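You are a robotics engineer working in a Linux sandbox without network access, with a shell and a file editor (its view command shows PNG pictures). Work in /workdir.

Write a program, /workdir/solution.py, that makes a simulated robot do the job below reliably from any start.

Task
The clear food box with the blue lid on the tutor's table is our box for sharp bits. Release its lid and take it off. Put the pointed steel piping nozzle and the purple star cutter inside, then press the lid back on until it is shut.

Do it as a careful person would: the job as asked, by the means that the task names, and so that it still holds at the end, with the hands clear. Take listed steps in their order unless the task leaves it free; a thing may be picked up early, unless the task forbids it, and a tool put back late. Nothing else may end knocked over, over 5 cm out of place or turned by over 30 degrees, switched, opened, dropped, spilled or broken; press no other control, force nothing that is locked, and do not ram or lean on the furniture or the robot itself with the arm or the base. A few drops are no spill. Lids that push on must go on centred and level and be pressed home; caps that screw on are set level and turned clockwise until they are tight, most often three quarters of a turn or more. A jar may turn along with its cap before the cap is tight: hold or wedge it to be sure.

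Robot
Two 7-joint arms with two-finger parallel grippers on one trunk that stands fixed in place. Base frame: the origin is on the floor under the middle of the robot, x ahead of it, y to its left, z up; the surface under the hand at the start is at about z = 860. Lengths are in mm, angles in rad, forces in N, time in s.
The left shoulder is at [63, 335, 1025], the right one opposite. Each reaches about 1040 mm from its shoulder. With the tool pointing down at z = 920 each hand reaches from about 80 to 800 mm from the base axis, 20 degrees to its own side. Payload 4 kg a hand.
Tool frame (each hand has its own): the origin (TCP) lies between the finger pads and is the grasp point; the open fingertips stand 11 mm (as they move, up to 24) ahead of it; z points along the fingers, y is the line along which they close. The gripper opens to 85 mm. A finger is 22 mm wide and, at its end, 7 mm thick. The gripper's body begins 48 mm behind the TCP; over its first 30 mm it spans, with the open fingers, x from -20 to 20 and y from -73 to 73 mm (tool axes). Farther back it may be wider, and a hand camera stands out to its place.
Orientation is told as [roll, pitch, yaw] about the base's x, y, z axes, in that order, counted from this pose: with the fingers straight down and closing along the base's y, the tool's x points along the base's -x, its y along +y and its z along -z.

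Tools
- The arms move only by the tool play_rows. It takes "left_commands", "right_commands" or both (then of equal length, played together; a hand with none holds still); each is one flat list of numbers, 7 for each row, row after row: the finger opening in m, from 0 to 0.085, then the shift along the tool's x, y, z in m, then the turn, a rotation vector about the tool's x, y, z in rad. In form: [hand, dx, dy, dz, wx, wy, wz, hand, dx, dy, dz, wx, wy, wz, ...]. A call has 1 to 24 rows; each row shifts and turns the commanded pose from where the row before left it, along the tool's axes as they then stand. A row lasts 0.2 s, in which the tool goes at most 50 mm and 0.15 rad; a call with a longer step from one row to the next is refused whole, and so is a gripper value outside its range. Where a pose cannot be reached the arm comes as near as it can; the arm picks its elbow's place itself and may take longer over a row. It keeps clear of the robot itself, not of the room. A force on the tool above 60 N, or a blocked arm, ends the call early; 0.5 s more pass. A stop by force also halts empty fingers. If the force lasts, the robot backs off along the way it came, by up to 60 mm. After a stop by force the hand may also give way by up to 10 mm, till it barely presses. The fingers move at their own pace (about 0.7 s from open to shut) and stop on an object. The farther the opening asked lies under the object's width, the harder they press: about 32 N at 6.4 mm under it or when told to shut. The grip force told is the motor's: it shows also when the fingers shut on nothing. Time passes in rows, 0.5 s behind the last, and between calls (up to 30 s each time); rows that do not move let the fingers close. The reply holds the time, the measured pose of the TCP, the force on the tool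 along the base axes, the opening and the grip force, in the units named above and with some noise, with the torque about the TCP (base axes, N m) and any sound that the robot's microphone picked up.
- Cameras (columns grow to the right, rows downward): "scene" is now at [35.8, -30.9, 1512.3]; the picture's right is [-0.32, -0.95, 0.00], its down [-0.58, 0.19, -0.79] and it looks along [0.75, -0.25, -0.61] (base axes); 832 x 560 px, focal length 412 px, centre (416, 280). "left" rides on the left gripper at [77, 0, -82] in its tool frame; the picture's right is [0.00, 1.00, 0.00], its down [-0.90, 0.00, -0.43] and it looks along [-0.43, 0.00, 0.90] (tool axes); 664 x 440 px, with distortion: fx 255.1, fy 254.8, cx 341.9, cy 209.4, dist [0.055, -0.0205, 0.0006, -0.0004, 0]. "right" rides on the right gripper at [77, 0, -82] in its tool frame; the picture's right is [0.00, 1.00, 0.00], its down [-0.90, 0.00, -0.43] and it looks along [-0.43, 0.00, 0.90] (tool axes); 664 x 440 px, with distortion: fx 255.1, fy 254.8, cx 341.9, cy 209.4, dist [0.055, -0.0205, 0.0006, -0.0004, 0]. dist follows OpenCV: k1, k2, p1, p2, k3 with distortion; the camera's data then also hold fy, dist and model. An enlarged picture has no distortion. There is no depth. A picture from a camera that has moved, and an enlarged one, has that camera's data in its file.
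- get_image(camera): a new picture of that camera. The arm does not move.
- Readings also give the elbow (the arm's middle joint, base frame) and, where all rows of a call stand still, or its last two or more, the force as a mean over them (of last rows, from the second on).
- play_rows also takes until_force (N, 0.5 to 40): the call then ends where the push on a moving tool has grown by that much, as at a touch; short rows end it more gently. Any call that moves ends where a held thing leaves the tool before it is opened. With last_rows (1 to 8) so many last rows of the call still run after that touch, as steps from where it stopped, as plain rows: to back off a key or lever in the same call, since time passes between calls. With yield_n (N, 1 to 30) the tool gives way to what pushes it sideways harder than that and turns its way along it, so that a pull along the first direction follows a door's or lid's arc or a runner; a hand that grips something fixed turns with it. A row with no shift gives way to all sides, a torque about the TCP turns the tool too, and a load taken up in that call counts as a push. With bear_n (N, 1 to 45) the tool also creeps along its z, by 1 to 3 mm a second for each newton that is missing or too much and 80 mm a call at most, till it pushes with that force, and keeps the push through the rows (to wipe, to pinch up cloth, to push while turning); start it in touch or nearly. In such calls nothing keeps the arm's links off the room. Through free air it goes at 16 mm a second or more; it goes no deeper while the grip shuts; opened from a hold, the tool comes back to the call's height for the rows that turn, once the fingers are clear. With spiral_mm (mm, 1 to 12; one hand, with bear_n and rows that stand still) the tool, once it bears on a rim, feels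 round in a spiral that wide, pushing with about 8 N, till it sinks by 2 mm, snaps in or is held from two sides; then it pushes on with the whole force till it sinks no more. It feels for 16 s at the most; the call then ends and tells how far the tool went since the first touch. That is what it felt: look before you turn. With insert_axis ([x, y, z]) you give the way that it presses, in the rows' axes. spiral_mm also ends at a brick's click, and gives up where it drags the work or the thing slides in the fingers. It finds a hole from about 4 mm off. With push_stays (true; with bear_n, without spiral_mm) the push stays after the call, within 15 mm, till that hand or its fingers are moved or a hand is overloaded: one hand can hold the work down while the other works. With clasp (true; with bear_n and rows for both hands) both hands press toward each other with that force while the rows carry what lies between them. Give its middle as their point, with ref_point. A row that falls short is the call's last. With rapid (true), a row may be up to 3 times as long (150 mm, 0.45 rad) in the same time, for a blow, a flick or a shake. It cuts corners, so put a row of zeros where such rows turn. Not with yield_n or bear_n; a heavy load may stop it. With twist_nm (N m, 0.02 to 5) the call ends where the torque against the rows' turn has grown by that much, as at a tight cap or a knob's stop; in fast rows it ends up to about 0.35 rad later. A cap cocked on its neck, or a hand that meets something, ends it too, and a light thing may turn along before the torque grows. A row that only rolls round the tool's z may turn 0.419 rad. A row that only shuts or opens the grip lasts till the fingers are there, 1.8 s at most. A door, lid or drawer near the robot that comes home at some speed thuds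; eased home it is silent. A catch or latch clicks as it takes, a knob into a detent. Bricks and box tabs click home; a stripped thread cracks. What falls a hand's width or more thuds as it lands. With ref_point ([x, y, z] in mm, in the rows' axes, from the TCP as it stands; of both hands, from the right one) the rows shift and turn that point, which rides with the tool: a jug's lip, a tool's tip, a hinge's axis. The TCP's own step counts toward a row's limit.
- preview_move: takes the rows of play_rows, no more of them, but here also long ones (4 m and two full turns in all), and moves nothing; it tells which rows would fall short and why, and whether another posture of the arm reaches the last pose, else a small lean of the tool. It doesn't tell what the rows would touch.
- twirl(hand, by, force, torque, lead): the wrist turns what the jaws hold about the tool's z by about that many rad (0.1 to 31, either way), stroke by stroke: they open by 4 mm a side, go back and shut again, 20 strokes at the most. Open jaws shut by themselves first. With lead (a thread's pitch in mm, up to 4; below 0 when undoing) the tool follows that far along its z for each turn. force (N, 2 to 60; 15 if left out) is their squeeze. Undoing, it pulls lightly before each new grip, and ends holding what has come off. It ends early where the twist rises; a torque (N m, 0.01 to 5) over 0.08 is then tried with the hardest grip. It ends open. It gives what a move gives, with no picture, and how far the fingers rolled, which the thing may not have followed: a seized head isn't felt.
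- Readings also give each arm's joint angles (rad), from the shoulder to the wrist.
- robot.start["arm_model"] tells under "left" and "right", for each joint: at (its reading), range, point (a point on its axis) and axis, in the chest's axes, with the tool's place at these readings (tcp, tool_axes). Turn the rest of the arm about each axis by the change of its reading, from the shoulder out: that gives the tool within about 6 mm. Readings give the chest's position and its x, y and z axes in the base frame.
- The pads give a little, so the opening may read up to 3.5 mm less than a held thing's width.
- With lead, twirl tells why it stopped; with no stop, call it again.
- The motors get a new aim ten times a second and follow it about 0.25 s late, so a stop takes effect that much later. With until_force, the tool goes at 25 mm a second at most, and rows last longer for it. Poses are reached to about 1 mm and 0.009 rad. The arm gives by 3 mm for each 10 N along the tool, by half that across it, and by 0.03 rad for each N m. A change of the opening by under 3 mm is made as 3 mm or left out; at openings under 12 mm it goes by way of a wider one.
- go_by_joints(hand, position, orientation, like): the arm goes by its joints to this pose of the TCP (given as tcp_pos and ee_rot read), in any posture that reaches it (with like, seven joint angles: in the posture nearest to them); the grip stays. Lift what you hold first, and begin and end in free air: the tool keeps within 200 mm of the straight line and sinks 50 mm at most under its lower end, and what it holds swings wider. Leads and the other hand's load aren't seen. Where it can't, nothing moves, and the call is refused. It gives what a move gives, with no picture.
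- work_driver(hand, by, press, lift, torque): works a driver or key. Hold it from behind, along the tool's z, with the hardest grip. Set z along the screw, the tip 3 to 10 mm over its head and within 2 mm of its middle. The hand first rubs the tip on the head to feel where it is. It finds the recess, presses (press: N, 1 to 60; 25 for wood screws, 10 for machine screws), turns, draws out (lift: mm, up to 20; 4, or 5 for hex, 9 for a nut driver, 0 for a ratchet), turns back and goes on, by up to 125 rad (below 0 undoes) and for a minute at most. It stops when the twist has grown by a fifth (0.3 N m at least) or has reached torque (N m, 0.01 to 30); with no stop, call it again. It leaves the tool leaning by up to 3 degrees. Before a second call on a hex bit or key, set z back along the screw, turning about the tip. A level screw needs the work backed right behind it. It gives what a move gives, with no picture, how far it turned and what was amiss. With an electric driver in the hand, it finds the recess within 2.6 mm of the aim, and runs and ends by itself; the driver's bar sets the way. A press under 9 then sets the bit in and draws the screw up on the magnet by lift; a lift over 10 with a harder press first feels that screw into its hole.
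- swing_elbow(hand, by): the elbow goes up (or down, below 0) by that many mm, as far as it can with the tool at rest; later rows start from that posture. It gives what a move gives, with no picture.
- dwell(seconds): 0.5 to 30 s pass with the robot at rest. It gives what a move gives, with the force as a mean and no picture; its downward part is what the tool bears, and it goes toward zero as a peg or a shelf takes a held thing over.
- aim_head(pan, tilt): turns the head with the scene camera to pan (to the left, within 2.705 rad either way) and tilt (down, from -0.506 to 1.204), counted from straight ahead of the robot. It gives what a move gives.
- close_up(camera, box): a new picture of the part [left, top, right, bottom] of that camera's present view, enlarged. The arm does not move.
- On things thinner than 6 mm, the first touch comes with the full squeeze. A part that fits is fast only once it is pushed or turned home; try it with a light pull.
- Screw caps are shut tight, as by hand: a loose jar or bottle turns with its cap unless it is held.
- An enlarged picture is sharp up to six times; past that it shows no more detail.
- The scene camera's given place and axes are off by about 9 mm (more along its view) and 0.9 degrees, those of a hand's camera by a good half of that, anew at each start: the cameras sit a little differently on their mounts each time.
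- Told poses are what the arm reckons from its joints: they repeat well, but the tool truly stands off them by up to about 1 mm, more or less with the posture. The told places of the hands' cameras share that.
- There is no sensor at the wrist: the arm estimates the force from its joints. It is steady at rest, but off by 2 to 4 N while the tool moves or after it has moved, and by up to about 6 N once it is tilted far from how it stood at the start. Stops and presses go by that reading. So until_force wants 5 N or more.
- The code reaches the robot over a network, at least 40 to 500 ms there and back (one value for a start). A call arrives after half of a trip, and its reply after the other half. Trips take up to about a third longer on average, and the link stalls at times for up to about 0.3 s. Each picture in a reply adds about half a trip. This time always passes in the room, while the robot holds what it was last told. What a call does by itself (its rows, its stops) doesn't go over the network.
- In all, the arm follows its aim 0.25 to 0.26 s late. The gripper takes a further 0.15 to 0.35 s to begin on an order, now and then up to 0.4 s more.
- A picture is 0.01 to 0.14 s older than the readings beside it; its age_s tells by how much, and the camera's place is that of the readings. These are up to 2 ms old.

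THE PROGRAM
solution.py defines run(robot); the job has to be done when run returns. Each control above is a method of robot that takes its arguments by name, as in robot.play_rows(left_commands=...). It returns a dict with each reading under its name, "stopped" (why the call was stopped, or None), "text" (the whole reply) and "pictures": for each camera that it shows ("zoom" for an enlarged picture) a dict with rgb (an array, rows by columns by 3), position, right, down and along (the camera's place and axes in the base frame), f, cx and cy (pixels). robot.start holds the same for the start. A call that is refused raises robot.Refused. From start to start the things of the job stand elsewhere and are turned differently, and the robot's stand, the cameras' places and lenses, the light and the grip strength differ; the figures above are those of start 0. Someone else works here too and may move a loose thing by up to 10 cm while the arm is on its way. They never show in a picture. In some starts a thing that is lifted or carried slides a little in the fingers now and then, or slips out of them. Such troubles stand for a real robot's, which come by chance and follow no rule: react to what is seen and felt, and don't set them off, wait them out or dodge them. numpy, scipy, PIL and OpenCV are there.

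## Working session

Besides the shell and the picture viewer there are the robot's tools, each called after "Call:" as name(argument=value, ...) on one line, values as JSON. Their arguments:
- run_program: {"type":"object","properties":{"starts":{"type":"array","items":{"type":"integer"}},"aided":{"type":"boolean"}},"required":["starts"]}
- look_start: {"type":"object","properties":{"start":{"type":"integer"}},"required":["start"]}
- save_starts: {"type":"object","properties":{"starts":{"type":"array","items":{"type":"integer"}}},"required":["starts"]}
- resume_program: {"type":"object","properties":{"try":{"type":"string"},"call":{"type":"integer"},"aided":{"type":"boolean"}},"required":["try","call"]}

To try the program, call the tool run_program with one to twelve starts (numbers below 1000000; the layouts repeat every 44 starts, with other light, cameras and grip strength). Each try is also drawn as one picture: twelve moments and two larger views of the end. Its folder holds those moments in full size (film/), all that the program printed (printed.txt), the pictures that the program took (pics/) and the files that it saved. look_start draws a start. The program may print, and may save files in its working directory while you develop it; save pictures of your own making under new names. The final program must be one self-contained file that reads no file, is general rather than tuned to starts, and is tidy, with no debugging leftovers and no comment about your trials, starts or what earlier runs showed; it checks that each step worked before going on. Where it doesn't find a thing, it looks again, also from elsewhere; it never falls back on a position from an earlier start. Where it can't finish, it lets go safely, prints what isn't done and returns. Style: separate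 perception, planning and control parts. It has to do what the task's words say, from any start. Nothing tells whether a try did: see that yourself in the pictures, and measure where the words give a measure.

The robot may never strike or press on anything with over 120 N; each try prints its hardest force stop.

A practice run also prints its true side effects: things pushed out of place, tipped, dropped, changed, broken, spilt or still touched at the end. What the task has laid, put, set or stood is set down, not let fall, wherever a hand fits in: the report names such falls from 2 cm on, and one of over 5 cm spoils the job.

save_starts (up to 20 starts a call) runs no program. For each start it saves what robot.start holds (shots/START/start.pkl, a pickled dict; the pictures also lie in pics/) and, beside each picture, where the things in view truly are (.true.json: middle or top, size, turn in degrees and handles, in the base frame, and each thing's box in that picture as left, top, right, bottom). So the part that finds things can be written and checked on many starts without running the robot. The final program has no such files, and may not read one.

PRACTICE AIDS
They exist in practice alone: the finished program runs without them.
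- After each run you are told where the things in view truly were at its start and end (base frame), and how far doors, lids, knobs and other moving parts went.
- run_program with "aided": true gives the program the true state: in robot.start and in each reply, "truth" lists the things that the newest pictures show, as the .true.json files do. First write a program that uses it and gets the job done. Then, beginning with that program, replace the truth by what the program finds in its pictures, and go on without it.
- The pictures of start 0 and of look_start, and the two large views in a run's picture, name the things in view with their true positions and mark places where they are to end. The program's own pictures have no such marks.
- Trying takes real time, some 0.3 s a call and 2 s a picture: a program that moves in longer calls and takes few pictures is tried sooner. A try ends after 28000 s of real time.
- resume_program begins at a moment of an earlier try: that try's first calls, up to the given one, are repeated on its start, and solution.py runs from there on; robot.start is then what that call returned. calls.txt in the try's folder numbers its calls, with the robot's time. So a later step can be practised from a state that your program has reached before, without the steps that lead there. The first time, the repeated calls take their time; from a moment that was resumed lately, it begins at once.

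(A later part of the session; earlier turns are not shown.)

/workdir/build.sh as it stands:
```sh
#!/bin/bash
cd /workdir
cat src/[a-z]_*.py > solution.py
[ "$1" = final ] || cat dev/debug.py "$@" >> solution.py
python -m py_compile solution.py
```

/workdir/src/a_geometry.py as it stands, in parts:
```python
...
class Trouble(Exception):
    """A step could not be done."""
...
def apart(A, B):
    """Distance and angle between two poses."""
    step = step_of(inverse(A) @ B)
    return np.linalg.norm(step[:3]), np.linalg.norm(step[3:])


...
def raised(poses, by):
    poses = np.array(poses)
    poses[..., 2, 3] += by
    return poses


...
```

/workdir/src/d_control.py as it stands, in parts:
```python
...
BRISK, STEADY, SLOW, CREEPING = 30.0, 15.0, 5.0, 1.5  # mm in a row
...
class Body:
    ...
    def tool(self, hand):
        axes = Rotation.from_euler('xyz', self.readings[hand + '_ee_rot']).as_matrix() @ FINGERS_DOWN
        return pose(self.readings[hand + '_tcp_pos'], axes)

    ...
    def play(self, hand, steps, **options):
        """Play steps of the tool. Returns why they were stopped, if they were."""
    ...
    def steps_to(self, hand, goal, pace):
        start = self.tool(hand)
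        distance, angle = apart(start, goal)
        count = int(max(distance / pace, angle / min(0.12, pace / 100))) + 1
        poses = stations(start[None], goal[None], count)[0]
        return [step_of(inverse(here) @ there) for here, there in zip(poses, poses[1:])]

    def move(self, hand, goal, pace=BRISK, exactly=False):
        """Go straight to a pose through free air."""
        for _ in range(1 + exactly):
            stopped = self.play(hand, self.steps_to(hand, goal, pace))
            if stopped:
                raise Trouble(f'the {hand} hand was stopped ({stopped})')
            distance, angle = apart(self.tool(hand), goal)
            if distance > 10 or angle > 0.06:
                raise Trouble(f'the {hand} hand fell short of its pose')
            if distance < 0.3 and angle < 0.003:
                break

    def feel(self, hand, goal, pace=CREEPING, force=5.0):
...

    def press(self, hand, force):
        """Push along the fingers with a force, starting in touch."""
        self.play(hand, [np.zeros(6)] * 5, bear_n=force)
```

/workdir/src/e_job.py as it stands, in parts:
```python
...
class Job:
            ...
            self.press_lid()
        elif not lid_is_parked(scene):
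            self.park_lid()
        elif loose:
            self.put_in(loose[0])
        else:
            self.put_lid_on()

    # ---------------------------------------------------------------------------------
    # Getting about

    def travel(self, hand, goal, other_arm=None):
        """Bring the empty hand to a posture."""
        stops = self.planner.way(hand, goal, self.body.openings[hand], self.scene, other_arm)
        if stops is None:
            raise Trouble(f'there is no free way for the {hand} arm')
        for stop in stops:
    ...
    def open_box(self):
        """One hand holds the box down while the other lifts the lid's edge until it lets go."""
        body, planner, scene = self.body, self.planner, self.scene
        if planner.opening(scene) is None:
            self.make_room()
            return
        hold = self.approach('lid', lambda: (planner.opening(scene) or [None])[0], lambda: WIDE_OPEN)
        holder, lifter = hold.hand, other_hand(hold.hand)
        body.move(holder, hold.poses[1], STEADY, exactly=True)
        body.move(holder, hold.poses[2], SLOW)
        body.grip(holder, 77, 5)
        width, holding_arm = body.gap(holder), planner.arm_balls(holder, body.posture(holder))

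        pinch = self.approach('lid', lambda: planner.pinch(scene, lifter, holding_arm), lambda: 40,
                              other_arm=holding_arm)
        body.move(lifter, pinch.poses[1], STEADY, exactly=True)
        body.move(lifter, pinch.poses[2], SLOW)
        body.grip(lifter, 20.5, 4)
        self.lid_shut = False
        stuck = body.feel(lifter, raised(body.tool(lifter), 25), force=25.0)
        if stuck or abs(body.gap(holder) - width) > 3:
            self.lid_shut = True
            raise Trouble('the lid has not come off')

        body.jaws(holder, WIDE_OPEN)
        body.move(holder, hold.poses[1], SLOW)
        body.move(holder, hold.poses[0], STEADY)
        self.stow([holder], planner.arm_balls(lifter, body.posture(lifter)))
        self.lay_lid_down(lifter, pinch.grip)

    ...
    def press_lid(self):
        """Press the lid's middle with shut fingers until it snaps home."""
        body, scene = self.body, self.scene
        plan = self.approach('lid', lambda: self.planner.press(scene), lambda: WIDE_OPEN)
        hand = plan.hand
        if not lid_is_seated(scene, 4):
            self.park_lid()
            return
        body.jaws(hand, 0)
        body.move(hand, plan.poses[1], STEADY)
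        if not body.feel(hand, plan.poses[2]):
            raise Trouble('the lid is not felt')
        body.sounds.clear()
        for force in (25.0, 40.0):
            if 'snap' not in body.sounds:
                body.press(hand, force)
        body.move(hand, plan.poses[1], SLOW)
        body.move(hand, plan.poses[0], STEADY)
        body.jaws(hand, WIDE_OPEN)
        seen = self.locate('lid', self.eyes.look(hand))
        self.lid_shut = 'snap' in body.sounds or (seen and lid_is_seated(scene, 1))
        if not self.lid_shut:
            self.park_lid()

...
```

```bash
cd /workdir && grep -v go_b runs/021_start0/log.txt | cut -c1-220
```

```text
  17.4 >> survey #4
  17.4       fit lid [0.51, 0.48]
  17.4  =  lid scene (683.2 -26.0 911.0 y88.4 t0.0)  truth ([680.0, -15.0, 919.0], 90.0, 0, 8)
  24.4  -  plan left cost 0.9 None [0.52, 0.73, -0.0, 0.75, -0.0, 1.38, -1.09] [0.51, 0.74, -0.03, 0.75, 0.02, 1.38, -1.1]
  25.2    #9 play l 1  [648.7, -5.4, 1065.5] [0.243, 0.123, -2.55] F [0.2, 0.5, 2.0] gap 85.2  
  25.2       fit lid [0.99, 1.0]
  30.2    #12 play l 19  [648.3, -5.7, 1065.2] [-0.238, 0.124, 1.504] F [-2.1, -2.1, 0.8] gap 85.2  
  30.2       fit lid [1.0, 1.0]
  31.8    #15 play l 3  [665.8, -15.4, 994.3] [-0.245, 0.12, 1.504] F [-1.7, 0.5, 1.1] gap 85.2  
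  31.8       fit lid [1.0, 1.0]
  36.7    #18 play l 19  [666.1, -16.0, 992.3] [0.243, 0.122, -2.55] F [1.0, -0.9, 1.0] gap 85.2  
  36.7       fit lid [0.68, 1.0]
  36.7  =  mount [-2.7  2.4 -2.5 -0.8  8.   1.3] (680.3 -13.8 911.0 y89.7 t0.0) misfit 0.49 [1.0, 1.0, 1.0, 1.0] ([680.0, -15.0, 919.0], 90.0, 0, 37)
  45.5  -  plan right cost 0.8 None [0.32, 0.72, -0.5, 0.85, 0.43, 1.38, 0.67] [0.33, 0.72, -0.47, 0.85, 0.41, 1.38, 0.67]
  46.3    #23 play r 1  [640.9, -23.9, 1065.7] [0.243, 0.122, -1.759] F [-0.8, 0.6, 0.6] gap 85.2  
  46.3       fit lid [1.0, 1.0]
  51.1    #26 play r 19  [641.4, -24.4, 1065.9] [-0.244, 0.121, 2.288] F [-1.2, 1.0, 0.6] gap 85.2  
  51.1       fit lid [1.0, 1.0]
  52.8    #29 play r 3  [660.9, -19.3, 993.1] [-0.243, 0.121, 2.283] F [-0.5, 1.6, 1.7] gap 85.2  
  52.8       fit lid [1.0, 1.0]
  57.6    #31 play r 19  [661.4, -19.3, 993.2] [0.244, 0.12, -1.761] F [-1.2, 0.8, 0.3] gap 85.2  
  57.6       fit lid [0.94, 1.0]
  57.6  =  mount [ 4.   2.8 -3.  -5.6 -7.6 -6.2] (678.7 -15.4 911.0 y90.0 t0.0) misfit 0.38 [1.0, 1.0, 1.0, 1.0] ([680.0, -15.0, 919.0], 90.0, 0, 58)
  61.4       fit lid [1.0, 0.99]
  61.4  =  mount [ -3.9   7.9 -11.5   3.6  -3.5 -20.1] (678.7 -15.4 911.0 y90.0 t0.0) misfit 0.34 [0.99] ([680.0, -15.0, 919.0], 90.0, 0, 58)
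  63.0 >> survey #37
  63.0       fit lid [1.0, 1.0]
  63.0  =  lid scene (678.7 -15.6 911.0 y90.0 t0.0)  truth ([680.0, -15.0, 919.0], 90.0, 0, 58)
  63.0  =  nozzle scene (590.9 119.2 860.0 y0.0 t0.0)  truth ([594.0, 120.0, 881.0], 166.0, 0, 63)
  63.0       fit star [0.67, 0.21]
  63.0  =  star scene (697.5 -157.1 860.0 y10.7 t0.0)  truth ([698.0, -157.0, 870.0], -133.0, 0, 63)
  63.0 >> open_box #41
  73.1  -  plan right cost 2.2 (688.3 -16.5 860.0 y78.5 t0.0) [-0.17, 0.86, -0.0, 1.44, -1.24, 1.26, 2.24] [-0.19, 0.86, -0.03, 1.44, -1.23, 1.24, 2.24]
  73.1       fit lid [0.57, 0.94]
  73.1  =  lid right (679.2 -15.5 911.0 y90.0 t0.0)  truth ([680.0, -15.0, 919.0], 90.0, 0, 73)
  75.0    #46 play r 4  [664.7, -132.9, 911.1] [0.0, 1.122, -1.772] F [-1.6, 1.6, 2.4] gap 85.2  
  75.7    #47 play r 1  [664.5, -134.4, 910.5] [0.002, 1.121, -1.772] F [-1.4, 2.7, 3.0] gap 85.2  
  79.0    #48 play r 14  [676.4, -75.6, 880.9] [0.0, 1.121, -1.772] F [-2.2, 0.8, 2.1] gap 85.2  
  80.7    #49 play r 1  [676.2, -75.8, 881.4] [-0.007, 1.122, -1.772] F [-1.7, 1.7, 1.4] gap 72.8  
  82.1    #50 play l 1  [357.9, 579.8, 1221.1] [0.002, 0.143, -2.438] F [-0.8, -1.9, -0.5] gap 40.0  
  88.2  -  plan left cost 0.5 None [0.97, 0.53, -0.0, 1.89, 1.55, 0.75, -0.65] [0.96, 0.53, -0.02, 1.9, 1.56, 0.76, -0.65]
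  88.2       fit lid [0.56, 0.76]
  88.2  =  lid left (678.9 -9.4 911.0 y94.3 t0.0)  truth ([678.0, -10.0, 920.0], 95.0, 0, 88)
  89.9    #55 play l 3  [582.6, -15.8, 955.7] [-0.97, 0.003, 1.646] F [-4.4, -1.3, 4.4] gap 40.0  
  90.7    #56 play l 1  [582.2, -17.2, 956.8] [-0.97, 0.003, 1.644] F [-3.5, -0.9, 3.4] gap 40.0  
  93.2    #57 play l 10  [618.9, -13.6, 931.1] [-0.971, -0.005, 1.653] F [-4.0, -0.3, 1.8] gap 40.0  
  94.6    #58 play l 1  [618.6, -13.3, 931.0] [-0.974, -0.003, 1.654] F [-2.9, -0.1, 4.2] gap 20.8  
  98.5    #59 play l 17 {'until_force': 25.0} [618.6, -13.1, 954.6] [-0.97, -0.005, 1.653] F [-3.6, -1.6, -0.6] gap 20.5  ['heard: pop']
  99.7    #60 play r 1  [676.3, -75.8, 881.4] [-0.007, 1.122, -1.772] F [-2.7, 0.2, 3.0] gap 85.2  
 103.0    #61 play r 14  [664.9, -134.3, 910.5] [-0.005, 1.123, -1.772] F [0.0, 2.9, 1.2] gap 85.2  
 104.3    #62 play r 4  [660.9, -150.9, 954.6] [0.003, 1.112, -1.773] F [-1.1, 2.6, 0.8] gap 85.2  
 112.3 >> lay_lid_down left #64
 112.3  =  in hand [-0.1  2.8 -2.1  0.5  1.5  1.5] (680.9 -7.8 932.7 y-83.8 t1.9) ([678.0, -10.0, 943.0], 95.0, 0, 112)
 113.5    #66 play l 1  [618.5, -12.9, 966.4] [-0.97, -0.004, 1.653] F [-4.2, -1.9, 0.1] gap 20.5  
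 118.2    #67 play l 20  [551.1, -298.9, 965.7] [-0.961, 0.031, 1.297] F [-1.3, 0.7, 1.8] gap 20.5  
 119.5    #68 play l 4  [551.9, -298.5, 907.2] [-0.963, 0.025, 1.307] F [-1.8, 0.0, 0.9] gap 20.5  
 122.9    #69 play l 11 {'until_force': 5.0} [553.1, -299.1, 891.8] [-0.963, 0.023, 1.307] F [-1.5, -0.3, 4.8] gap 20.5 STOP stopped in row 11 (left hand): the force on the tool changed by as much as was asked; the  
 123.6    #70 play l 1 {'until_force': 5.0} [552.2, -297.9, 892.5] [-0.963, 0.03, 1.297] F [-1.3, -1.4, 4.7] gap 20.5  
 124.6    #71 play l 2  [553.9, -298.3, 894.7] [-0.963, 0.028, 1.297] F [-2.2, -1.8, 1.1] gap 29.2  
 126.1    #72 play l 5  [534.9, -293.6, 895.6] [-0.963, 0.028, 1.297] F [-1.2, -0.6, 3.0] gap 29.2  
 127.9    #73 play l 6  [476.1, -275.8, 939.0] [-0.963, 0.03, 1.295] F [-2.3, 0.8, 1.5] gap 29.2  
 134.3 >> survey #75
 134.3       fit lid [0.71, 1.0, 1.0]
 134.3  =  lid scene (606.3 -318.4 870.0 y-105.8 t0.0)  truth ([608.0, -317.0, 878.0], 74.0, 0, 128)
 134.3       fit box [0.36, 0.38, 0.27]
 134.3  =  box scene (678.9 -9.4 860.0 y94.3 t0.0)  truth ([679.0, -10.0, 890.0], 95.0, 0, 134)
 134.3  =  nozzle scene (590.9 119.2 860.0 y0.0 t0.0)  truth ([594.0, 120.0, 881.0], 166.0, 0, 134)
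 134.3       fit star [0.68, 0.21]
 134.3  =  star scene (697.5 -157.0 860.0 y10.5 t0.0)  truth ([698.0, -157.0, 870.0], -133.0, 0, 134)
 134.3 >> put_in nozzle #81
 143.1    #82 play l 1  [358.2, 579.5, 1221.2] [0.0, 0.138, -2.443] F [-1.1, -1.3, 1.3] gap 38.0  
 149.6  -  plan left cost 3.0 (675.5 36.4 864.0 y-85.7 t0.0) [0.27, 0.59, 0.0, 1.19, -0.14, 1.3, 0.26] [0.26, 0.58, -0.02, 1.2, -0.13, 1.3, 0.26]
 149.6  =  nozzle left (594.1 121.0 860.0 y0.0 t0.0)  truth ([594.0, 120.0, 881.0], 166.0, 0, 150)
 152.0    #88 play l 8  [592.3, 132.4, 955.4] [0.003, 0.149, 1.747] F [-0.7, -1.2, 0.0] gap 38.0  
 152.0       icing [592.8 121.  882.1] 0.2
 152.0  =  nozzle left (593.3 119.4 860.0 y0.0 t0.0)  truth ([594.0, 120.0, 881.0], 166.0, 0, 152)
 153.0    #91 play l 1  [592.5, 129.9, 955.7] [-0.007, 0.15, 1.747] F [-0.2, -0.6, 0.4] gap 38.0  
 155.8    #92 play l 11 {'until_force': 8.0} [592.0, 123.5, 905.5] [0.003, 0.149, 1.749] F [0.9, -1.1, 1.6] gap 38.0  
 157.1    #93 play l 1  [592.0, 123.4, 905.5] [0.003, 0.149, 1.74] F [0.7, -1.0, 2.5] gap 14.0  
 158.9    #94 play l 6  [591.9, 123.1, 990.0] [0.003, 0.148, 1.749] F [-0.9, 0.6, -1.6] gap 14.0  
 161.2    #95 play l 8  [675.6, 40.0, 990.4] [-0.002, 0.148, 1.648] F [-1.2, -0.5, 0.6] gap 14.0  
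 161.2       fit box [0.39, 0.39, 0.48]
 161.2  =  box left (678.6 -8.7 860.0 y94.9 t0.0)  truth ([679.0, -10.0, 890.0], 95.0, 0, 161)
 161.2 >> set_down nozzle #97
 163.7    #98 play l 1  [674.9, 41.5, 991.1] [-0.002, 0.155, 1.657] F [1.3, -2.1, 0.8] gap 14.0  
 164.4    #99 play l 1  [674.3, 40.6, 988.3] [0.0, 0.152, 1.653] F [0.5, -2.4, 1.7] gap 14.0  
 167.8    #100 play l 14 {'until_force': 5.0} [674.4, 39.7, 921.9] [0.0, 0.145, 1.655] F [-2.7, -0.5, 0.9] gap 14.0  
 170.1    #101 play l 9 {'until_force': 5.0} [674.3, 40.4, 909.4] [0.0, 0.147, 1.655] F [-0.8, -0.9, 3.2] gap 14.0  
 171.6    #102 play l 1  [674.3, 40.5, 908.5] [0.0, 0.155, 1.655] F [-1.0, -1.8, 2.0] gap 20.0  
 175.7    #103 play l 18  [674.0, 40.8, 993.6] [0.0, 0.147, 1.654] F [-0.5, -2.6, -2.9] gap 20.0  
 175.7       fit box [0.45, 0.44, 0.52]
 175.7  =  box left (678.4 -9.0 860.0 y94.9 t0.0)  truth ([679.0, -10.0, 890.0], 95.0, 0, 176)
 175.7  =  nozzle left (674.6 35.9 864.0 y0.0 t0.0)  truth ([674.0, 37.0, 885.0], 162.0, 0, 176)
 182.5 >> survey #108
 182.5       fit lid [1.0, 1.0]
 182.5  =  lid scene (606.3 -318.4 870.0 y-105.8 t0.0)  truth ([608.0, -317.0, 878.0], 74.0, 0, 176)
 182.5       fit box [0.34, 0.34, 0.26]
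 182.5  =  box scene (678.4 -9.0 860.0 y94.9 t0.0)  truth ([679.0, -10.0, 890.0], 95.0, 0, 182)
 182.5       fit star [0.65, 0.24]
 182.5  =  star scene (697.5 -157.0 860.0 y10.7 t0.0)  truth ([698.0, -157.0, 870.0], -133.0, 0, 182)
 182.5 >> put_in star #113
 188.1    #114 play r 1  [358.6, -579.4, 1221.0] [0.002, 0.145, 2.443] F [-1.7, -1.1, -0.3] gap 70.5  
 191.0  -  plan right cost 4.4 (679.7 -24.9 864.0 y-168.3 t0.0) [0.2, 0.75, 0.0, 0.93, -0.09, 1.33, 0.63] [0.19, 0.76, -0.02, 0.93, -0.08, 1.33, 0.62]
 191.0       fit star [1.0, 0.15]
 191.0  =  star right (697.7 -156.2 860.0 y10.7 t0.0)  truth ([698.0, -157.0, 870.0], -133.0, 0, 191)
 192.8    #118 play r 4  [685.3, -169.9, 940.4] [-0.002, 0.148, -2.328] F [-1.8, 0.6, 1.5] gap 70.5  
 192.8       fit star [1.0, 0.18]
 192.8  =  star right (697.9 -156.4 860.0 y10.7 t0.0)  truth ([698.0, -157.0, 870.0], -133.0, 0, 193)
 193.9    #121 play r 1  [684.9, -169.8, 939.3] [0.006, 0.155, -2.327] F [-1.4, 1.5, -0.4] gap 70.5  
 196.4    #122 play r 10 {'until_force': 8.0} [690.2, -164.1, 889.6] [-0.002, 0.148, -2.328] F [-1.3, 1.7, 0.9] gap 70.5  
 198.1    #123 play r 1  [690.2, -164.1, 889.9] [-0.002, 0.148, -2.328] F [-1.3, 1.8, 0.9] gap 52.5  
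 199.8    #124 play r 6  [690.7, -164.1, 974.9] [0.0, 0.15, -2.328] F [0.5, 0.7, 1.0] gap 52.5  
 202.4    #125 play r 10  [669.4, -27.5, 972.6] [0.002, 0.148, -2.93] F [-1.8, 1.9, 1.3] gap 52.5  
 202.4       fit box [0.5, 0.5, 0.5]
 202.4  =  box right (677.5 -10.5 860.0 y95.1 t0.0)  truth ([679.0, -10.0, 890.0], 95.0, 0, 202)
 202.4 >> set_down star #127
 204.7    #128 play r 1  [667.4, -28.8, 974.9] [0.0, 0.15, -2.929] F [-0.1, 1.9, -0.1] gap 52.5  
 205.4    #129 play r 1  [669.0, -28.8, 973.3] [0.0, 0.148, -2.938] F [0.2, 2.1, -0.5] gap 52.5  
 208.8    #130 play r 14 {'until_force': 5.0} [667.5, -28.3, 907.3] [0.002, 0.157, -2.929] F [-1.7, 0.7, 0.2] gap 52.5  
 211.3    #131 play r 10 {'until_force': 5.0} [668.0, -29.6, 898.2] [0.0, 0.152, -2.93] F [-1.2, 1.1, 1.9] gap 52.5 STOP stopped in row 10 (right hand): the force on the tool changed by as much as was asked; the 
 212.8    #132 play r 4 {'until_force': 5.0} [668.3, -29.6, 898.0] [0.0, 0.148, -2.936] F [-0.4, 2.9, 2.3] gap 52.5 STOP stopped in row 4 (right hand): the force on the tool changed by as much as was asked; the  
 213.9    #133 play r 1  [668.2, -29.7, 897.8] [0.0, 0.148, -2.936] F [-0.7, 1.0, 0.9] gap 58.8  
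 217.9    #134 play r 17  [667.5, -27.8, 979.1] [0.0, 0.148, -2.936] F [-1.2, 1.6, 0.1] gap 58.8  
 217.9       fit box [0.54, 0.54, 0.54]
 217.9  =  box right (677.8 -10.8 860.0 y94.6 t0.0)  truth ([679.0, -10.0, 890.0], 95.0, 0, 218)
 217.9       fit star [1.0, 0.17]
 217.9  =  star right (677.7 -28.2 864.0 y-168.3 t0.0)  truth ([677.0, -28.0, 874.0], -168.0, 0, 218)
 224.0 >> survey #139
 224.0       fit lid [1.0, 1.0]
 224.0  =  lid scene (606.3 -318.4 870.0 y-105.8 t0.0)  truth ([608.0, -317.0, 878.0], 74.0, 0, 222)
 224.0       fit box [0.34, 0.34, 0.3]
 224.0  =  box scene (677.8 -10.8 860.0 y94.6 t0.0)  truth ([679.0, -10.0, 890.0], 95.0, 0, 224)
 224.0 >> put_lid_on #143
 227.5    #144 play l 1  [357.7, 579.8, 1221.2] [0.002, 0.142, -2.444] F [-1.3, -2.5, 1.2] gap 85.2  
 233.0  -  plan left cost 0.2 None [0.65, 0.66, 0.0, 1.12, 0.29, 1.04, -0.75] [0.65, 0.65, 0.0, 1.12, 0.29, 1.04, -0.75]
 233.0       fit box [0.53, 0.53, 0.55]
 233.0  =  box left (679.1 -8.9 860.0 y94.6 t0.0)  truth ([679.0, -10.0, 890.0], 95.0, 0, 233)
 233.0 >> take_lid #148
 236.9    #149 play l 1  [637.3, -10.4, 1012.0] [-0.003, 0.424, 3.14] F [-1.7, 0.9, 3.8] gap 28.8  
 242.2  -  plan left cost 1.9 (679.1 -8.9 913.0 y-85.4 t0.0) [1.01, 0.92, -0.5, 1.37, 1.63, 1.08, -0.41] [1.03, 0.91, -0.46, 1.37, 1.61, 1.06, -0.42]
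 242.2       fit lid [0.79, 0.79]
 242.2  =  lid left (608.6 -316.6 870.0 y-106.3 t0.0)  truth ([608.0, -317.0, 878.0], 74.0, 0, 242)
 244.6    #154 play l 6  [535.1, -294.7, 898.0] [-0.969, 0.0, 1.288] F [-3.0, 1.1, 3.8] gap 28.8  
 245.3    #155 play l 1  [533.3, -295.2, 898.2] [-0.969, 0.0, 1.286] F [-2.2, 0.3, 3.9] gap 28.8  
 248.1    #156 play l 13 {'until_force': 5.0} [533.4, -295.1, 891.5] [-0.977, -0.002, 1.286] F [-2.4, -1.0, 5.2] gap 28.8 STOP stopped in row 11 (left hand): the force on the tool changed by as much as was asked; the  
 249.3    #157 play l 6 {'until_force': 5.0} [533.5, -295.3, 891.5] [-0.977, -0.002, 1.286] F [-2.1, -1.1, 5.0] gap 28.8 STOP stopped in row 3 (left hand): the force on the tool changed by as much as was asked; the c 
 250.1    #158 play l 1  [534.3, -294.5, 892.2] [-0.969, 0.0, 1.286] F [-3.9, -1.2, 3.0] gap 28.8  
 250.8    #159 play l 1  [534.4, -294.6, 892.7] [-0.969, 0.0, 1.286] F [-3.9, -1.2, 3.0] gap 28.8  
 254.2    #160 play l 14  [553.3, -301.1, 892.4] [-0.969, 0.0, 1.286] F [-2.5, -0.4, 2.2] gap 28.8  
 255.3    #161 play l 1  [553.5, -301.0, 892.6] [-0.969, 0.0, 1.286] F [-2.4, -0.5, 2.1] gap 20.5  
 256.5    #162 play l 3  [552.8, -300.9, 904.7] [-0.967, 0.0, 1.286] F [-2.9, -0.2, -0.1] gap 20.5  
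 256.5  =  in hand [-1.   0.4 -2.5 -3.1  0.1 -0.2] (610.8 -316.9 882.4 y-106.6 t3.3) ([610.0, -318.0, 891.0], 74.0, 2, 256)
 258.2    #164 play l 5  [553.4, -300.2, 966.1] [-0.969, 0.002, 1.286] F [-2.9, -0.7, 0.5] gap 20.5  
 262.7    #165 play l 20  [618.2, -15.4, 963.7] [-1.03, -0.004, 1.653] F [-4.9, -2.6, 2.8] gap 20.5  
 262.7  =  in hand [ 0.3  0.3 -0.3  1.   0.5  0.6] (679.7 -9.6 944.9 y-84.9 t1.5) ([678.0, -10.0, 954.0], 95.0, 2, 263)
 264.4    #167 play l 5  [627.8, -12.9, 975.7] [-0.806, 0.018, 1.642] F [-1.8, -0.9, -0.7] gap 20.5  
 265.1    #168 play l 1  [627.5, -13.2, 975.4] [-0.807, 0.009, 1.651] F [-1.8, -0.8, 0.2] gap 20.5  
 268.3    #169 play l 13 {'until_force': 5.0} [627.1, -13.9, 955.8] [-0.806, 0.007, 1.642] F [-4.0, 0.2, 3.3] gap 20.5  
 269.4    #170 play l 3  [622.8, -13.1, 956.5] [-0.813, 0.018, 1.651] F [-1.4, 0.0, 2.9] gap 20.5  
 272.8    #171 play l 14 {'until_force': 5.0} [617.2, -13.9, 940.4] [-0.986, 0.002, 1.64] F [-1.4, 1.5, 6.7] gap 20.5  
 274.2    #172 play l 2  [619.3, -14.0, 940.4] [-0.977, 0.01, 1.64] F [-2.3, 0.6, 1.5] gap 29.2  
 275.8    #173 play l 5  [598.7, -15.9, 941.0] [-0.977, 0.01, 1.64] F [-0.1, -1.4, 0.7] gap 29.2  
 277.3    #174 play l 5  [537.4, -18.9, 982.9] [-0.977, 0.01, 1.639] F [-1.6, -0.5, 0.1] gap 29.2  
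 286.8 >> survey #178
 286.8       fit lid [0.72, 1.0, 1.0]
 286.8  =  lid scene (677.1 -10.8 912.2 y-85.2 t0.2)  truth ([678.0, -10.0, 921.0], 95.0, 0, 279)
 286.8 >> press_lid #180
 288.7    #181 play r 1  [358.3, -579.5, 1221.0] [-0.002, 0.14, 2.444] F [-0.1, 1.7, 1.8] gap 84.8  
 292.2  -  plan right cost 0.6 None [0.43, 0.67, -0.0, 0.94, -0.08, 1.25, 0.28] [0.42, 0.67, -0.02, 0.93, -0.07, 1.25, 0.27]
 292.2       fit lid [1.0, 1.0]
 292.2  =  lid right (677.3 -10.5 912.1 y-85.5 t0.8)  truth ([678.0, -10.0, 921.0], 95.0, 0, 292)
 294.2    #185 play r 1  [652.4, -31.3, 1049.3] [0.0, 0.3, -2.442] F [-1.8, 1.7, 1.5] gap 0.0  
 295.9    #186 play r 6  [672.8, -14.7, 968.3] [-0.007, 0.291, -2.452] F [-1.6, 1.7, 1.1] gap 0.0  
 299.7    #187 play r 17 {'until_force': 5.0} [671.7, -15.4, 951.0] [-0.007, 0.291, -2.452] F [-1.3, 1.0, 2.5] gap 0.0 STOP stopped in row 16 (right hand): the force on the tool changed by as much as was asked; the 
 301.4    #188 play r 6 {'until_force': 5.0} [672.1, -15.2, 950.9] [-0.005, 0.286, -2.447] F [-2.1, 1.0, 0.9] gap 0.0 STOP stopped in row 6 (right hand): the force on the tool changed by as much as was asked; the  
 303.0    #189 play r 5 {'bear_n': 25.0} [677.6, -11.6, 949.5] [0.0, 0.304, -2.445] F [-5.2, -2.6, 21.8] gap 0.0  ['heard: snap']
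 304.3    #190 play r 4  [671.3, -14.9, 949.7] [-0.012, 0.272, -2.449] F [-1.9, 1.9, 1.4] gap 0.0  
 304.3 PRINT Trouble: the right hand fell short of its pose.
 304.3 >> let_go #190
 307.7    #191 play r 14  [659.0, -26.6, 1012.5] [-0.016, 0.269, -2.45] F [-0.6, 0.5, 0.9] gap 0.0  
 308.6    #192 play r 2  [659.2, -26.8, 1041.7] [-0.016, 0.267, -2.45] F [-1.0, 1.6, -0.7] gap 0.0  
 312.2 >> survey #193
 312.2       fit lid [1.0, 0.99]
 312.2  =  lid scene (676.8 -10.1 911.1 y-85.2 t0.2)  truth ([678.0, -9.0, 919.0], 95.0, 0, 309)
 312.2 >> press_lid #195
 314.4    #196 play r 1  [358.4, -579.2, 1221.1] [0.002, 0.145, 2.442] F [-1.0, 1.1, 0.6] gap 84.8  
 317.9  -  plan right cost 0.6 None [0.43, 0.67, -0.0, 0.94, -0.08, 1.25, 0.28] [0.42, 0.67, -0.02, 0.94, -0.07, 1.24, 0.28]
 317.9       fit lid [1.0, 1.0]
 317.9  =  lid right (676.9 -9.9 910.9 y-85.4 t0.9)  truth ([678.0, -9.0, 919.0], 95.0, 0, 318)
 320.3    #200 play r 1  [651.8, -30.7, 1048.2] [-0.002, 0.302, -2.445] F [-1.6, 0.9, 0.1] gap 0.0  
 322.1    #201 play r 6  [672.2, -14.6, 966.6] [-0.009, 0.29, -2.447] F [-0.7, 1.8, 1.2] gap 0.0  
 325.9    #202 play r 17 {'until_force': 5.0} [672.7, -14.5, 949.8] [-0.002, 0.285, -2.445] F [-1.2, 1.5, 2.7] gap 0.0 STOP stopped in row 16 (right hand): the force on the tool changed by as much as was asked; the 
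 327.5    #203 play r 6 {'until_force': 5.0} [672.4, -14.7, 949.8] [-0.005, 0.285, -2.456] F [-2.0, 1.7, 3.6] gap 0.0 STOP stopped in row 5 (right hand): the force on the tool changed by as much as was asked; the  
 329.1    #204 play r 5 {'bear_n': 25.0} [678.3, -10.9, 949.3] [0.0, 0.3, -2.454] F [-6.1, -3.5, 23.0] gap 0.0  
 330.6    #205 play r 5 {'bear_n': 40.0} [682.1, -8.1, 949.2] [0.004, 0.309, -2.454] F [-8.8, -4.0, 36.3] gap 0.0  
 332.1    #206 play r 5  [674.9, -11.5, 949.5] [-0.016, 0.29, -2.443] F [4.1, 4.0, 18.9] gap 0.0  
 332.1 PRINT Trouble: the right hand fell short of its pose.
 332.1 >> let_go #206
 335.5    #207 play r 14  [658.8, -26.3, 996.4] [-0.023, 0.265, -2.447] F [-1.4, 3.9, 1.4] gap 0.0  
 335.5 PRINT Trouble while letting go: the right hand fell short of its pose.
 339.0 >> survey #208
 339.0       fit lid [1.0, 0.98]
 339.0  =  lid scene (671.1 -12.1 911.1 y-84.9 t0.2)  truth ([673.0, -11.0, 919.0], 95.0, 0, 336)
 339.0 >> press_lid #210
 341.4    #211 play r 1  [358.6, -579.3, 1221.2] [0.002, 0.14, 2.442] F [1.0, 0.4, 1.4] gap 85.2  
 344.9  -  plan right cost 0.6 None [0.43, 0.65, 0.0, 0.97, -0.08, 1.23, 0.28] [0.42, 0.65, -0.03, 0.96, -0.06, 1.24, 0.27]
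 344.9       fit lid [1.0, 1.0]
 344.9  =  lid right (671.1 -12.0 910.8 y-85.2 t0.8)  truth ([673.0, -11.0, 919.0], 95.0, 0, 345)
 347.3    #215 play r 1  [646.5, -33.1, 1048.4] [0.0, 0.298, -2.442] F [-0.5, 2.7, 2.0] gap 0.0  
 349.1    #216 play r 6  [666.9, -15.6, 966.6] [-0.007, 0.29, -2.452] F [-1.0, 0.0, 1.9] gap 0.0  
 352.8    #217 play r 17 {'until_force': 5.0} [665.9, -16.2, 949.9] [-0.007, 0.29, -2.452] F [-1.3, 2.6, 3.3] gap 0.0 STOP stopped in row 16 (right hand): the force on the tool changed by as much as was asked; the 
 354.4    #218 play r 6 {'until_force': 5.0} [665.8, -16.3, 949.9] [-0.007, 0.295, -2.452] F [-1.5, 2.7, 2.9] gap 0.0 STOP stopped in row 5 (right hand): the force on the tool changed by as much as was asked; the  
 356.0    #219 play r 5 {'bear_n': 25.0} [671.1, -12.8, 949.5] [-0.002, 0.305, -2.445] F [-6.6, -2.6, 24.5] gap 0.0  
 357.6    #220 play r 5 {'bear_n': 40.0} [674.8, -10.3, 949.1] [0.002, 0.316, -2.445] F [-9.4, -4.6, 37.7] gap 0.0  
 359.1    #221 play r 5  [668.7, -13.5, 949.3] [-0.01, 0.288, -2.448] F [3.7, 4.8, 16.0] gap 0.0  
 359.1 PRINT Trouble: the right hand fell short of its pose.
 359.1 >> let_go #221
 362.3    #222 play r 13  [652.5, -27.9, 997.1] [-0.017, 0.265, -2.452] F [-0.4, 1.9, 1.3] gap 0.0  
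 362.3 PRINT Trouble while letting go: the right hand fell short of its pose.
 365.8 >> survey #223
 365.8       fit lid [0.99, 0.98]
 365.8  =  lid scene (666.6 -14.4 911.1 y-84.9 t0.2)  truth ([668.0, -13.0, 919.0], 95.0, 0, 362)
 365.8 >> press_lid #225
 368.4    #226 play r 1  [358.4, -579.1, 1221.4] [0.004, 0.141, 2.443] F [-0.8, 1.2, -0.5] gap 85.2  
 372.1  -  plan right cost 0.6 None [0.43, 0.64, -0.0, 1.0, -0.08, 1.22, 0.29] [0.42, 0.64, -0.03, 1.0, -0.06, 1.22, 0.28]
 372.1       fit lid [1.0, 1.0]
 372.1  =  lid right (666.8 -14.1 910.6 y-85.2 t0.6)  truth ([668.0, -13.0, 919.0], 95.0, 0, 372)
 374.3    #230 play r 1  [641.8, -35.1, 1048.2] [0.002, 0.3, -2.44] F [0.0, 0.6, 1.3] gap 0.0  
 376.0    #231 play r 6  [662.4, -18.2, 966.2] [-0.012, 0.293, -2.454] F [-0.7, 1.2, 1.8] gap 0.0  
 379.7    #232 play r 17 {'until_force': 5.0} [661.3, -19.5, 949.9] [-0.005, 0.291, -2.452] F [-1.6, 2.3, 1.4] gap 0.0 STOP stopped in row 16 (right hand): the force on the tool changed by as much as was asked; the 
 381.1    #233 play r 6 {'until_force': 5.0} [661.6, -19.1, 949.9] [-0.005, 0.291, -2.452] F [-0.7, 3.3, 2.4] gap 0.0 STOP stopped in row 4 (right hand): the force on the tool changed by as much as was asked; the  
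 382.6    #234 play r 5 {'bear_n': 25.0} [667.0, -15.6, 949.2] [0.0, 0.305, -2.45] F [-8.0, -3.9, 22.8] gap 0.0  
 384.2    #235 play r 5 {'bear_n': 40.0} [671.8, -12.2, 949.1] [0.005, 0.321, -2.45] F [-8.9, -2.7, 36.9] gap 0.0  
 385.7    #236 play r 5  [664.4, -15.6, 949.1] [-0.01, 0.293, -2.45] F [3.3, 3.9, 16.8] gap 0.0  
 385.7 PRINT Trouble: the right hand fell short of its pose.
 385.7 >> let_go #236
 389.1    #237 play r 14  [647.1, -30.0, 996.2] [-0.016, 0.269, -2.452] F [-2.3, 0.8, 0.7] gap 0.0  
 389.1 PRINT Trouble while letting go: the right hand fell short of its pose.
 389.1 PRINT Not done: the lid is not shut.
 389.1 END cpu 34 calls 237
```

```bash
cd /workdir && grep -v go_b runs/021_start6/log.txt | cut -c1-200 | awk '/put_lid_on/{f=1} f' | head -60; sed -n 300,352p src/c_planning.py
```

```text
 258.7 >> put_lid_on #147
 263.8    #148 play l 1  [357.6, 579.9, 1221.4] [-0.002, 0.143, -2.442] F [-1.1, -0.7, -1.0] gap 85.3  
 269.7  -  plan left cost 0.2 None [0.64, 0.51, 0.0, 1.38, 0.31, 0.93, -0.79] [0.64, 0.51, -0.0, 1.38, 0.32, 0.94, -0.79]
 269.7       fit box [0.63, 0.62, 0.64]
 269.7  =  box left (629.2 30.0 860.0 y89.4 t0.0)  truth ([629.0, 29.0, 890.0], 90.0, 0, 270)
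 269.7 >> take_lid #152
 273.3    #153 play l 1  [588.5, 28.1, 1012.4] [-0.002, 0.421, -3.14] F [0.4, -0.8, 0.5] gap 28.8  
 278.7  -  plan left cost 1.8 (629.2 30.0 913.0 y-90.6 t0.0) [0.83, 0.89, -0.5, 1.44, 1.6, 1.15, -0.5] [0.85, 0.88, -0.46, 1.44, 1.57, 1.12, -0.49]
 278.7       fit lid [0.89, 0.89]
 278.7  =  lid left (702.7 -159.9 870.0 y-90.7 t0.0)  truth ([703.0, -161.0, 878.0], 90.0, 0, 279)
 281.3    #158 play l 5  [625.9, -159.0, 898.1] [-0.974, 0.0, 1.566] F [-1.6, 0.8, 2.2] gap 28.8  
 282.2    #159 play l 1  [624.5, -158.5, 897.6] [-0.974, 0.0, 1.557] F [-1.5, 0.5, 1.5] gap 28.8  
 285.5    #160 play l 12 {'until_force': 5.0} [624.6, -158.5, 890.8] [-0.965, 0.0, 1.557] F [-0.9, -0.9, 2.7] gap 28.8 STOP stopped in row 12 (left hand): the force on the tool changed by as much as w
 286.8    #161 play l 6 {'until_force': 5.0} [624.6, -158.6, 890.8] [-0.965, 0.0, 1.557] F [-0.5, -0.9, 2.5] gap 28.8 STOP stopped in row 3 (left hand): the force on the tool changed by as much as was
 287.7    #162 play l 1  [625.4, -158.7, 891.4] [-0.974, 0.0, 1.555] F [-0.7, -1.0, 1.2] gap 28.8  
 288.7    #163 play l 1  [625.2, -158.9, 892.1] [-0.974, 0.0, 1.566] F [-0.9, -0.6, 1.4] gap 28.8  
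 292.1    #164 play l 14  [645.1, -159.0, 891.8] [-0.974, 0.0, 1.557] F [-1.0, -0.9, 0.5] gap 28.8  
 293.5    #165 play l 1  [645.0, -159.2, 892.0] [-0.965, 0.0, 1.557] F [-1.0, -0.4, 0.5] gap 20.5  
 294.9    #166 play l 3  [645.5, -159.2, 904.6] [-0.965, 0.0, 1.557] F [-1.1, 0.4, -0.6] gap 20.5  
 294.9  =  in hand [-0.1  0.4 -1.2 -1.4  0.3  0.1] (705.6 -159.9 883.5 y-90.7 t1.7) ([706.0, -161.0, 892.0], 90.0, 2, 295)
 297.3    #168 play l 5  [644.9, -159.8, 964.4] [-0.972, 0.002, 1.555] F [0.3, 0.5, -0.7] gap 20.5  
 300.9    #169 play l 14  [567.9, 31.2, 964.3] [-0.991, 0.003, 1.56] F [0.1, -0.5, 0.1] gap 20.5  
 300.9  =  in hand [ 0.4  0.  -0.8 -0.3  0.1  0.5] (628.6 30.3 943.9 y-90.1 t0.6) ([628.0, 30.0, 952.0], 90.0, 0, 301)
 302.7    #171 play l 4  [578.3, 30.6, 975.3] [-0.799, 0.011, 1.557] F [-0.1, -0.6, -0.8] gap 20.5  
 303.6    #172 play l 1  [577.8, 32.2, 975.7] [-0.799, 0.002, 1.548] F [-0.9, -0.4, -1.3] gap 20.5  
 307.1    #173 play l 14 {'until_force': 5.0} [577.9, 32.1, 955.9] [-0.799, 0.011, 1.548] F [-0.4, -0.4, 0.1] gap 20.5  
 308.6    #174 play l 4  [573.2, 30.7, 955.6] [-0.799, 0.01, 1.557] F [-0.6, 1.5, 0.5] gap 20.5  
 311.9    #175 play l 13 {'until_force': 5.0} [567.7, 31.7, 937.0] [-0.97, 0.009, 1.555] F [0.7, 0.2, -0.2] gap 20.5  
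 313.5    #176 play l 2  [569.9, 32.0, 940.1] [-0.97, 0.011, 1.555] F [1.0, 0.6, -0.4] gap 29.2  
 315.2    #177 play l 5  [550.2, 32.1, 941.9] [-0.972, 0.009, 1.553] F [-0.1, 0.4, 0.7] gap 29.2  
 316.9    #178 play l 5  [487.3, 33.6, 984.5] [-0.972, 0.011, 1.553] F [-0.9, 0.9, 0.3] gap 29.2  
 323.6 >> survey #180
 323.6       fit lid [0.7, 1.0, 1.0]
 323.6  =  lid scene (628.5 28.1 912.2 y-91.3 t0.2)  truth ([629.0, 30.0, 921.0], 89.0, 0, 317)
 323.6 >> press_lid #182
 326.4    #183 play l 1  [358.0, 579.3, 1221.0] [-0.005, 0.141, -2.44] F [0.3, -1.7, -1.0] gap 85.3  
 331.5  -  plan left cost 0.5 None [0.5, 0.69, 0.0, 0.85, 0.02, 1.45, -0.15] [0.5, 0.69, -0.01, 0.85, 0.03, 1.45, -0.16]
 331.5       fit lid [1.0, 1.0]
 331.5  =  lid left (628.9 30.2 911.5 y-91.0 t0.7)  truth ([629.0, 30.0, 921.0], 89.0, 0, 332)
 334.2    #188 play l 1  [613.4, 33.9, 1052.6] [-0.002, 0.15, 2.792] F [-0.2, -0.6, -1.2] gap 0.0  
 336.1    #189 play l 6  [626.4, 31.3, 968.6] [0.005, 0.132, 2.801] F [-0.7, -1.9, 0.9] gap 0.0  
 340.4    #190 play l 17 {'until_force': 5.0} [626.2, 30.9, 950.0] [0.005, 0.134, 2.793] F [-1.0, -0.9, 0.5] gap 0.0 STOP stopped in row 17 (left hand): the force on the tool changed by as much as was
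 342.0    #191 play l 5 {'until_force': 5.0} [626.4, 30.9, 950.0] [0.005, 0.136, 2.801] F [-0.7, -0.7, 0.6] gap 0.0 STOP stopped in row 5 (left hand): the force on the tool changed by as much as was a
 343.7    #192 play l 5 {'bear_n': 25.0} [630.0, 28.9, 948.1] [0.007, 0.147, 2.801] F [-4.2, 1.9, 21.9] gap 0.0  ['heard: snap']
 345.4    #193 play l 5  [625.5, 32.0, 949.0] [0.004, 0.129, 2.8] F [0.7, -1.0, -1.3] gap 0.0  
 345.4 PRINT Trouble: the left hand fell short of its pose.
 345.4 >> let_go #193
 348.9    #194 play l 14  [617.5, 34.8, 1014.1] [0.004, 0.131, 2.8] F [0.6, -1.1, -0.8] gap 0.0  
 350.0    #195 play l 2  [617.7, 35.0, 1043.0] [0.004, 0.131, 2.8] F [0.8, -0.1, -1.5] gap 0.0  
 354.8 >> survey #197
 354.8       fit lid [0.99, 1.0]
 354.8  =  lid scene (627.5 28.8 911.1 y-91.3 t0.2)  truth ([628.0, 30.0, 919.0], 89.0, 0, 350)
 354.8 >> press_lid #199
 358.2    #200 play l 1  [357.6, 579.0, 1221.5] [0.0, 0.142, -2.442] F [0.6, -0.1, 0.5] gap 85.3  
 363.2  -  plan left cost 0.5 None [0.5, 0.69, -0.0, 0.86, 0.02, 1.45, -0.15] [0.49, 0.68, -0.02, 0.87, 0.04, 1.44, -0.17]
 363.2       fit lid [1.0, 1.0]
 363.2  =  lid left (627.9 31.0 910.6 y-91.0 t0.8)  truth ([628.0, 30.0, 919.0], 89.0, 0, 363)
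 366.0    #205 play l 1  [611.6, 34.5, 1051.8] [-0.004, 0.152, 2.796] F [-0.7, -0.1, 0.0] gap 0.0  
 367.9    #206 play l 6  [626.2, 31.9, 967.5] [0.008, 0.134, 2.796] F [0.0, -1.2, 0.2] gap 0.0  
 371.8    #207 play l 17 {'until_force': 5.0} [624.6, 31.9, 948.6] [0.008, 0.133, 2.796] F [-1.1, -1.7, 0.7] gap 0.0 STOP stopped in row 16 (left hand): the force on the tool changed by as much as was
            batch, totals = (np.repeat(values, postures.shape[1]) for values in (batch, totals))
            postures, reached = arm.track(postures.reshape(-1, 7), routes[batch, 0], 3)
            path, marks = [postures], [0]
            for k, leg in enumerate(legs):
                for goals in stations(routes[batch, k], routes[batch, k + 1], 2 * leg.steps).swapaxes(0, 1)[1:]:
                    postures, arrived = arm.track(postures, goals, 3)
                    reached &= arrived
                    path.append(postures)
                marks.append(len(path) - 1)
            path = np.stack(path, 1)
            room = clearances(around, arm.links(path[:, ::2]).reshape(len(path), -1, 3), 55).min(0)
            totals = totals + arm.strain(path) + np.exp(-np.abs(room) / 20)
            totals += 0.12 * np.abs(path[:, 0] - now).max(1)
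            totals[~reached | (room < 0)] = np.inf
            best = totals.argmin()
            if np.isfinite(totals[best]):
                return Plan(hand, routes[batch[best]], path[best, marks], totals[best], batch[best])
        return None

    def way(self, hand, goal, opening, scene, other_arm=None):
        """Postures through which the empty hand can go by its joints to a goal posture."""
        arm, now = self.arms[hand], self.posture_of(hand)
        things = [entry for name, entry in obstacles(scene, other_arm).items() if name != 'walls']
        up = np.array([0, -1, 0, 0, 0, 0, 0])
        middle = (now + goal) / 2
        options = [[]] + [[middle + lift * up] for lift in (0.15, 0.3, 0.5)]
        options += [[now + lift * up, goal + lift * up] for lift in (0.2, 0.4, 0.6)] + [[STOWED]]
        rooms = []
        for option in options:
            stops = [now, *option, goal]
            path = np.vstack([np.linspace(a, b, 20) for a, b in zip(stops, stops[1:])])
            room = np.minimum(clearances(things, *swept(arm.forward(path)[0][:, None], hand_balls(opening))),
                              clearances(things, arm.links(path), 55)).min(0)
            if room.min() > min(30, 0.85 * room[0], 0.85 * room[-1], room[0] - 1, room[-1] - 1):
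                return stops[1:]
            rooms.append((room.min(), stops[1:]))
        room, stops = max(rooms, key=lambda entry: entry[0])
        return stops if room > 5 else None

    def views(self, scene, target, stances, hands=HANDS):
        """Poses that point a hand at a target, one for each stance: a distance and a roll."""
        routes, costs = [], []
        for heading, dip in itertools.product(np.radians(np.arange(-180, 180, 15)), (0.6, 0.8, 1.0, 1.15, 1.3)):
            tool = shift(*target) @ aim(heading, dip)
            routes.append([tool @ shift(z=-distance) @ turn(z=roll) for distance, roll in stances])
            costs.append(3 * (dip - 1.15) ** 2 + 0.1 * abs(heading))
        routes = np.array(routes)
        legs = [Leg(WIDE_OPEN, steps=4)] * len(stances)
        routes, things = np.concatenate([routes, routes[:, -1:]], 1), obstacles(scene)
        for name, (T, parts, berth) in things.items():
            things[name] = T, parts, berth + 20
        return best_of(self.choose(hand, routes, costs + self.crowding(hand, routes, legs, things), legs, things)
                       for hand in hands)
```

```bash
cd /workdir && python - <<'E'
import re
p='src/d_control.py'; s=open(p).read()
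a=s.index("    def press(self, hand, force):")
s=s[:a]+'''    def press(self, hand, force):
        """Push straight down until the push has grown to a force."""
        self.play(hand, self.steps_to(hand, raised(self.tool(hand), -47), 2.0), until_force=force)
'''
s=s.replace('''        for _ in range(1 + exactly):
            stopped = self.play(hand, self.steps_to(hand, goal, pace))
            if stopped:
                raise Trouble(f'the {hand} hand was stopped ({stopped})')
            distance, angle = apart(self.tool(hand), goal)
            if distance > 10 or angle > 0.06:
                raise Trouble(f'the {hand} hand fell short of its pose')
            if distance < 0.3 and angle < 0.003:
                break
''','''        for again in (False, True):
            stopped = self.play(hand, self.steps_to(hand, goal, pace))
            if stopped:
                raise Trouble(f'the {hand} hand was stopped ({stopped})')
            distance, angle = apart(self.tool(hand), goal)
            if distance < 10 and angle < 0.06 and (again or not exactly):
                return
        raise Trouble(f'the {hand} hand fell short of its pose')
''')
open(p,'w').write(s)
p='src/e_job.py'; s=open(p).read()
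a=s.index("        body.sounds.clear()\n"); b=s.index("    # -----------------",a)
s=s[:a]+'''        body.press(hand, 34.0)
        self.lid_shut = 'snap' in body.sounds
        body.move(hand, raised(body.tool(hand), 20), SLOW)
        body.move(hand, plan.poses[0], STEADY)
        if not self.lid_shut:
            self.open_box()

'''+s[b:]
s=s.replace('''        self.lid_shut = False
        stuck =''','''        self.lid_shut = False
        body.sounds.clear()
        stuck =''')
open(p,'w').write(s)
E
cat /tmp/att.py; echo "ATTEMPTS = 14" > /tmp/att.py; ./build.sh /tmp/att.py; cat dev/plansim.py | head -70
```

```text
ATTEMPTS = 8
exec(open('/workdir/dev/off.py').read())
def desc(p):
    if p is None: return 'NONE'
    T=p.poses[min(2,len(p.poses)-1)];return '%s c%.1f dip%.2f'%(p.hand[0].upper(),p.cost,np.arcsin(-T[2,2]))
def sim(s):
    st=pickle.load(open(f'/workdir/shots/{s}/start.pkl','rb'));S=true_scene(s)
    Q={h:STOWED.copy() for h in HANDS};P=Planner(st,lambda h:Q[h]);out=[];t0=time.time()
    def go(p,sc,oa=None,k=-1):
        if p is None: return
        w=P.way(p.hand,p.postures[0],85,sc,oa)
        if w is None or len(w)>1: out.append('<way %s>'%(w and len(w)))
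        Q[p.hand]=p.postures[k]
    def stow(h,sc):
        w=P.way(h,STOWED,85,sc)
        if w is None or len(w)>1: out.append('<stow %s>'%(w and len(w)))
        Q[h]=STOWED.copy()
    for h in HANDS:
        p=P.views(S,S.lid[:3,3]+[0,0,10],130,(-1.1,0,1.1),(h,));out.append('v '+desc(p));go(p,S);stow(h,S)
    pair=P.opening(S)
    if pair is None:
        for names in (['nozzle'],['star'],['nozzle','star']):
            pair=P.opening(replace(S,**{n:None for n in names}))
            if pair: break
        else: return out+['NO OPEN']
        free=np.vstack([swept(p.poses[None],hand_balls(85))[0][0] for p in pair])
        for n in names:
            p=P.transfer(S,n,*spots_on_table(S,n,np.radians(np.arange(0,360,45)),free));out.append('ASIDE '+n+' '+desc(p))
            if p is None: return out
            go(p,S);setattr(S,n,p.spot);stow(p.hand,S)
        pair=P.opening(S)
        if pair is None: return out+['NO OPEN2']
    hold,pinch=pair;out.append('hold '+desc(hold)+' %.2f'%(yaw_of(hold.spot)-np.pi/2));out.append('pinch '+desc(pinch)+' q7=%.1f'%pinch.postures[2,6])
    go(hold,S,k=0);S.box=hold.spot;S.lid=raised(S.box,51);go(pinch,S,P.arm_balls(hold.hand,hold.postures[-1]));stow(hold.hand,S)
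    S.lid=raised(S.lid,35);side=turn() if pinch.choice<2 else turn(z=np.pi);S.lid=S.lid@side
    p=P.transfer(S,'lid',*spots_on_table(S,'lid',yaw_of(S.lid)+np.arange(-3,4)*0.35),hands=(pinch.hand,),held=side@pinch.grip)
    out.append('park '+desc(p))
    if p is None: return out
    out.append(str((p.spot-S.box)[:2,3].round()));S.lid=p.spot;Q[p.hand]=STOWED.copy()
    for n in ('nozzle','star','lid'):
        p=P.transfer(S,n,*spots_in_box(S,n),to_box=True);out.append(n[:3]+' '+desc(p)+(str((inverse(S.box)@p.spot)[:2,3].round()) if p else ''))
        if p is None: continue
        go(p,S);setattr(S,n,p.spot)
        if n!='lid':
            out.append('w%.0f'%clearances([obstacles(S)['walls']],*swept(p.poses[None,5:6],hand_balls(grips_for(n,S).release)))[0,0])
            stow(p.hand,S)
    p=P.press(S);out.append('press '+desc(p));out.append('%.0fs'%(time.time()-t0));return out
if __name__=='__main__':
    for s in (map(int,sys.argv[1:]) if sys.argv[1:] else range(44)): print(s,' '.join(sim(s)),flush=True)
```

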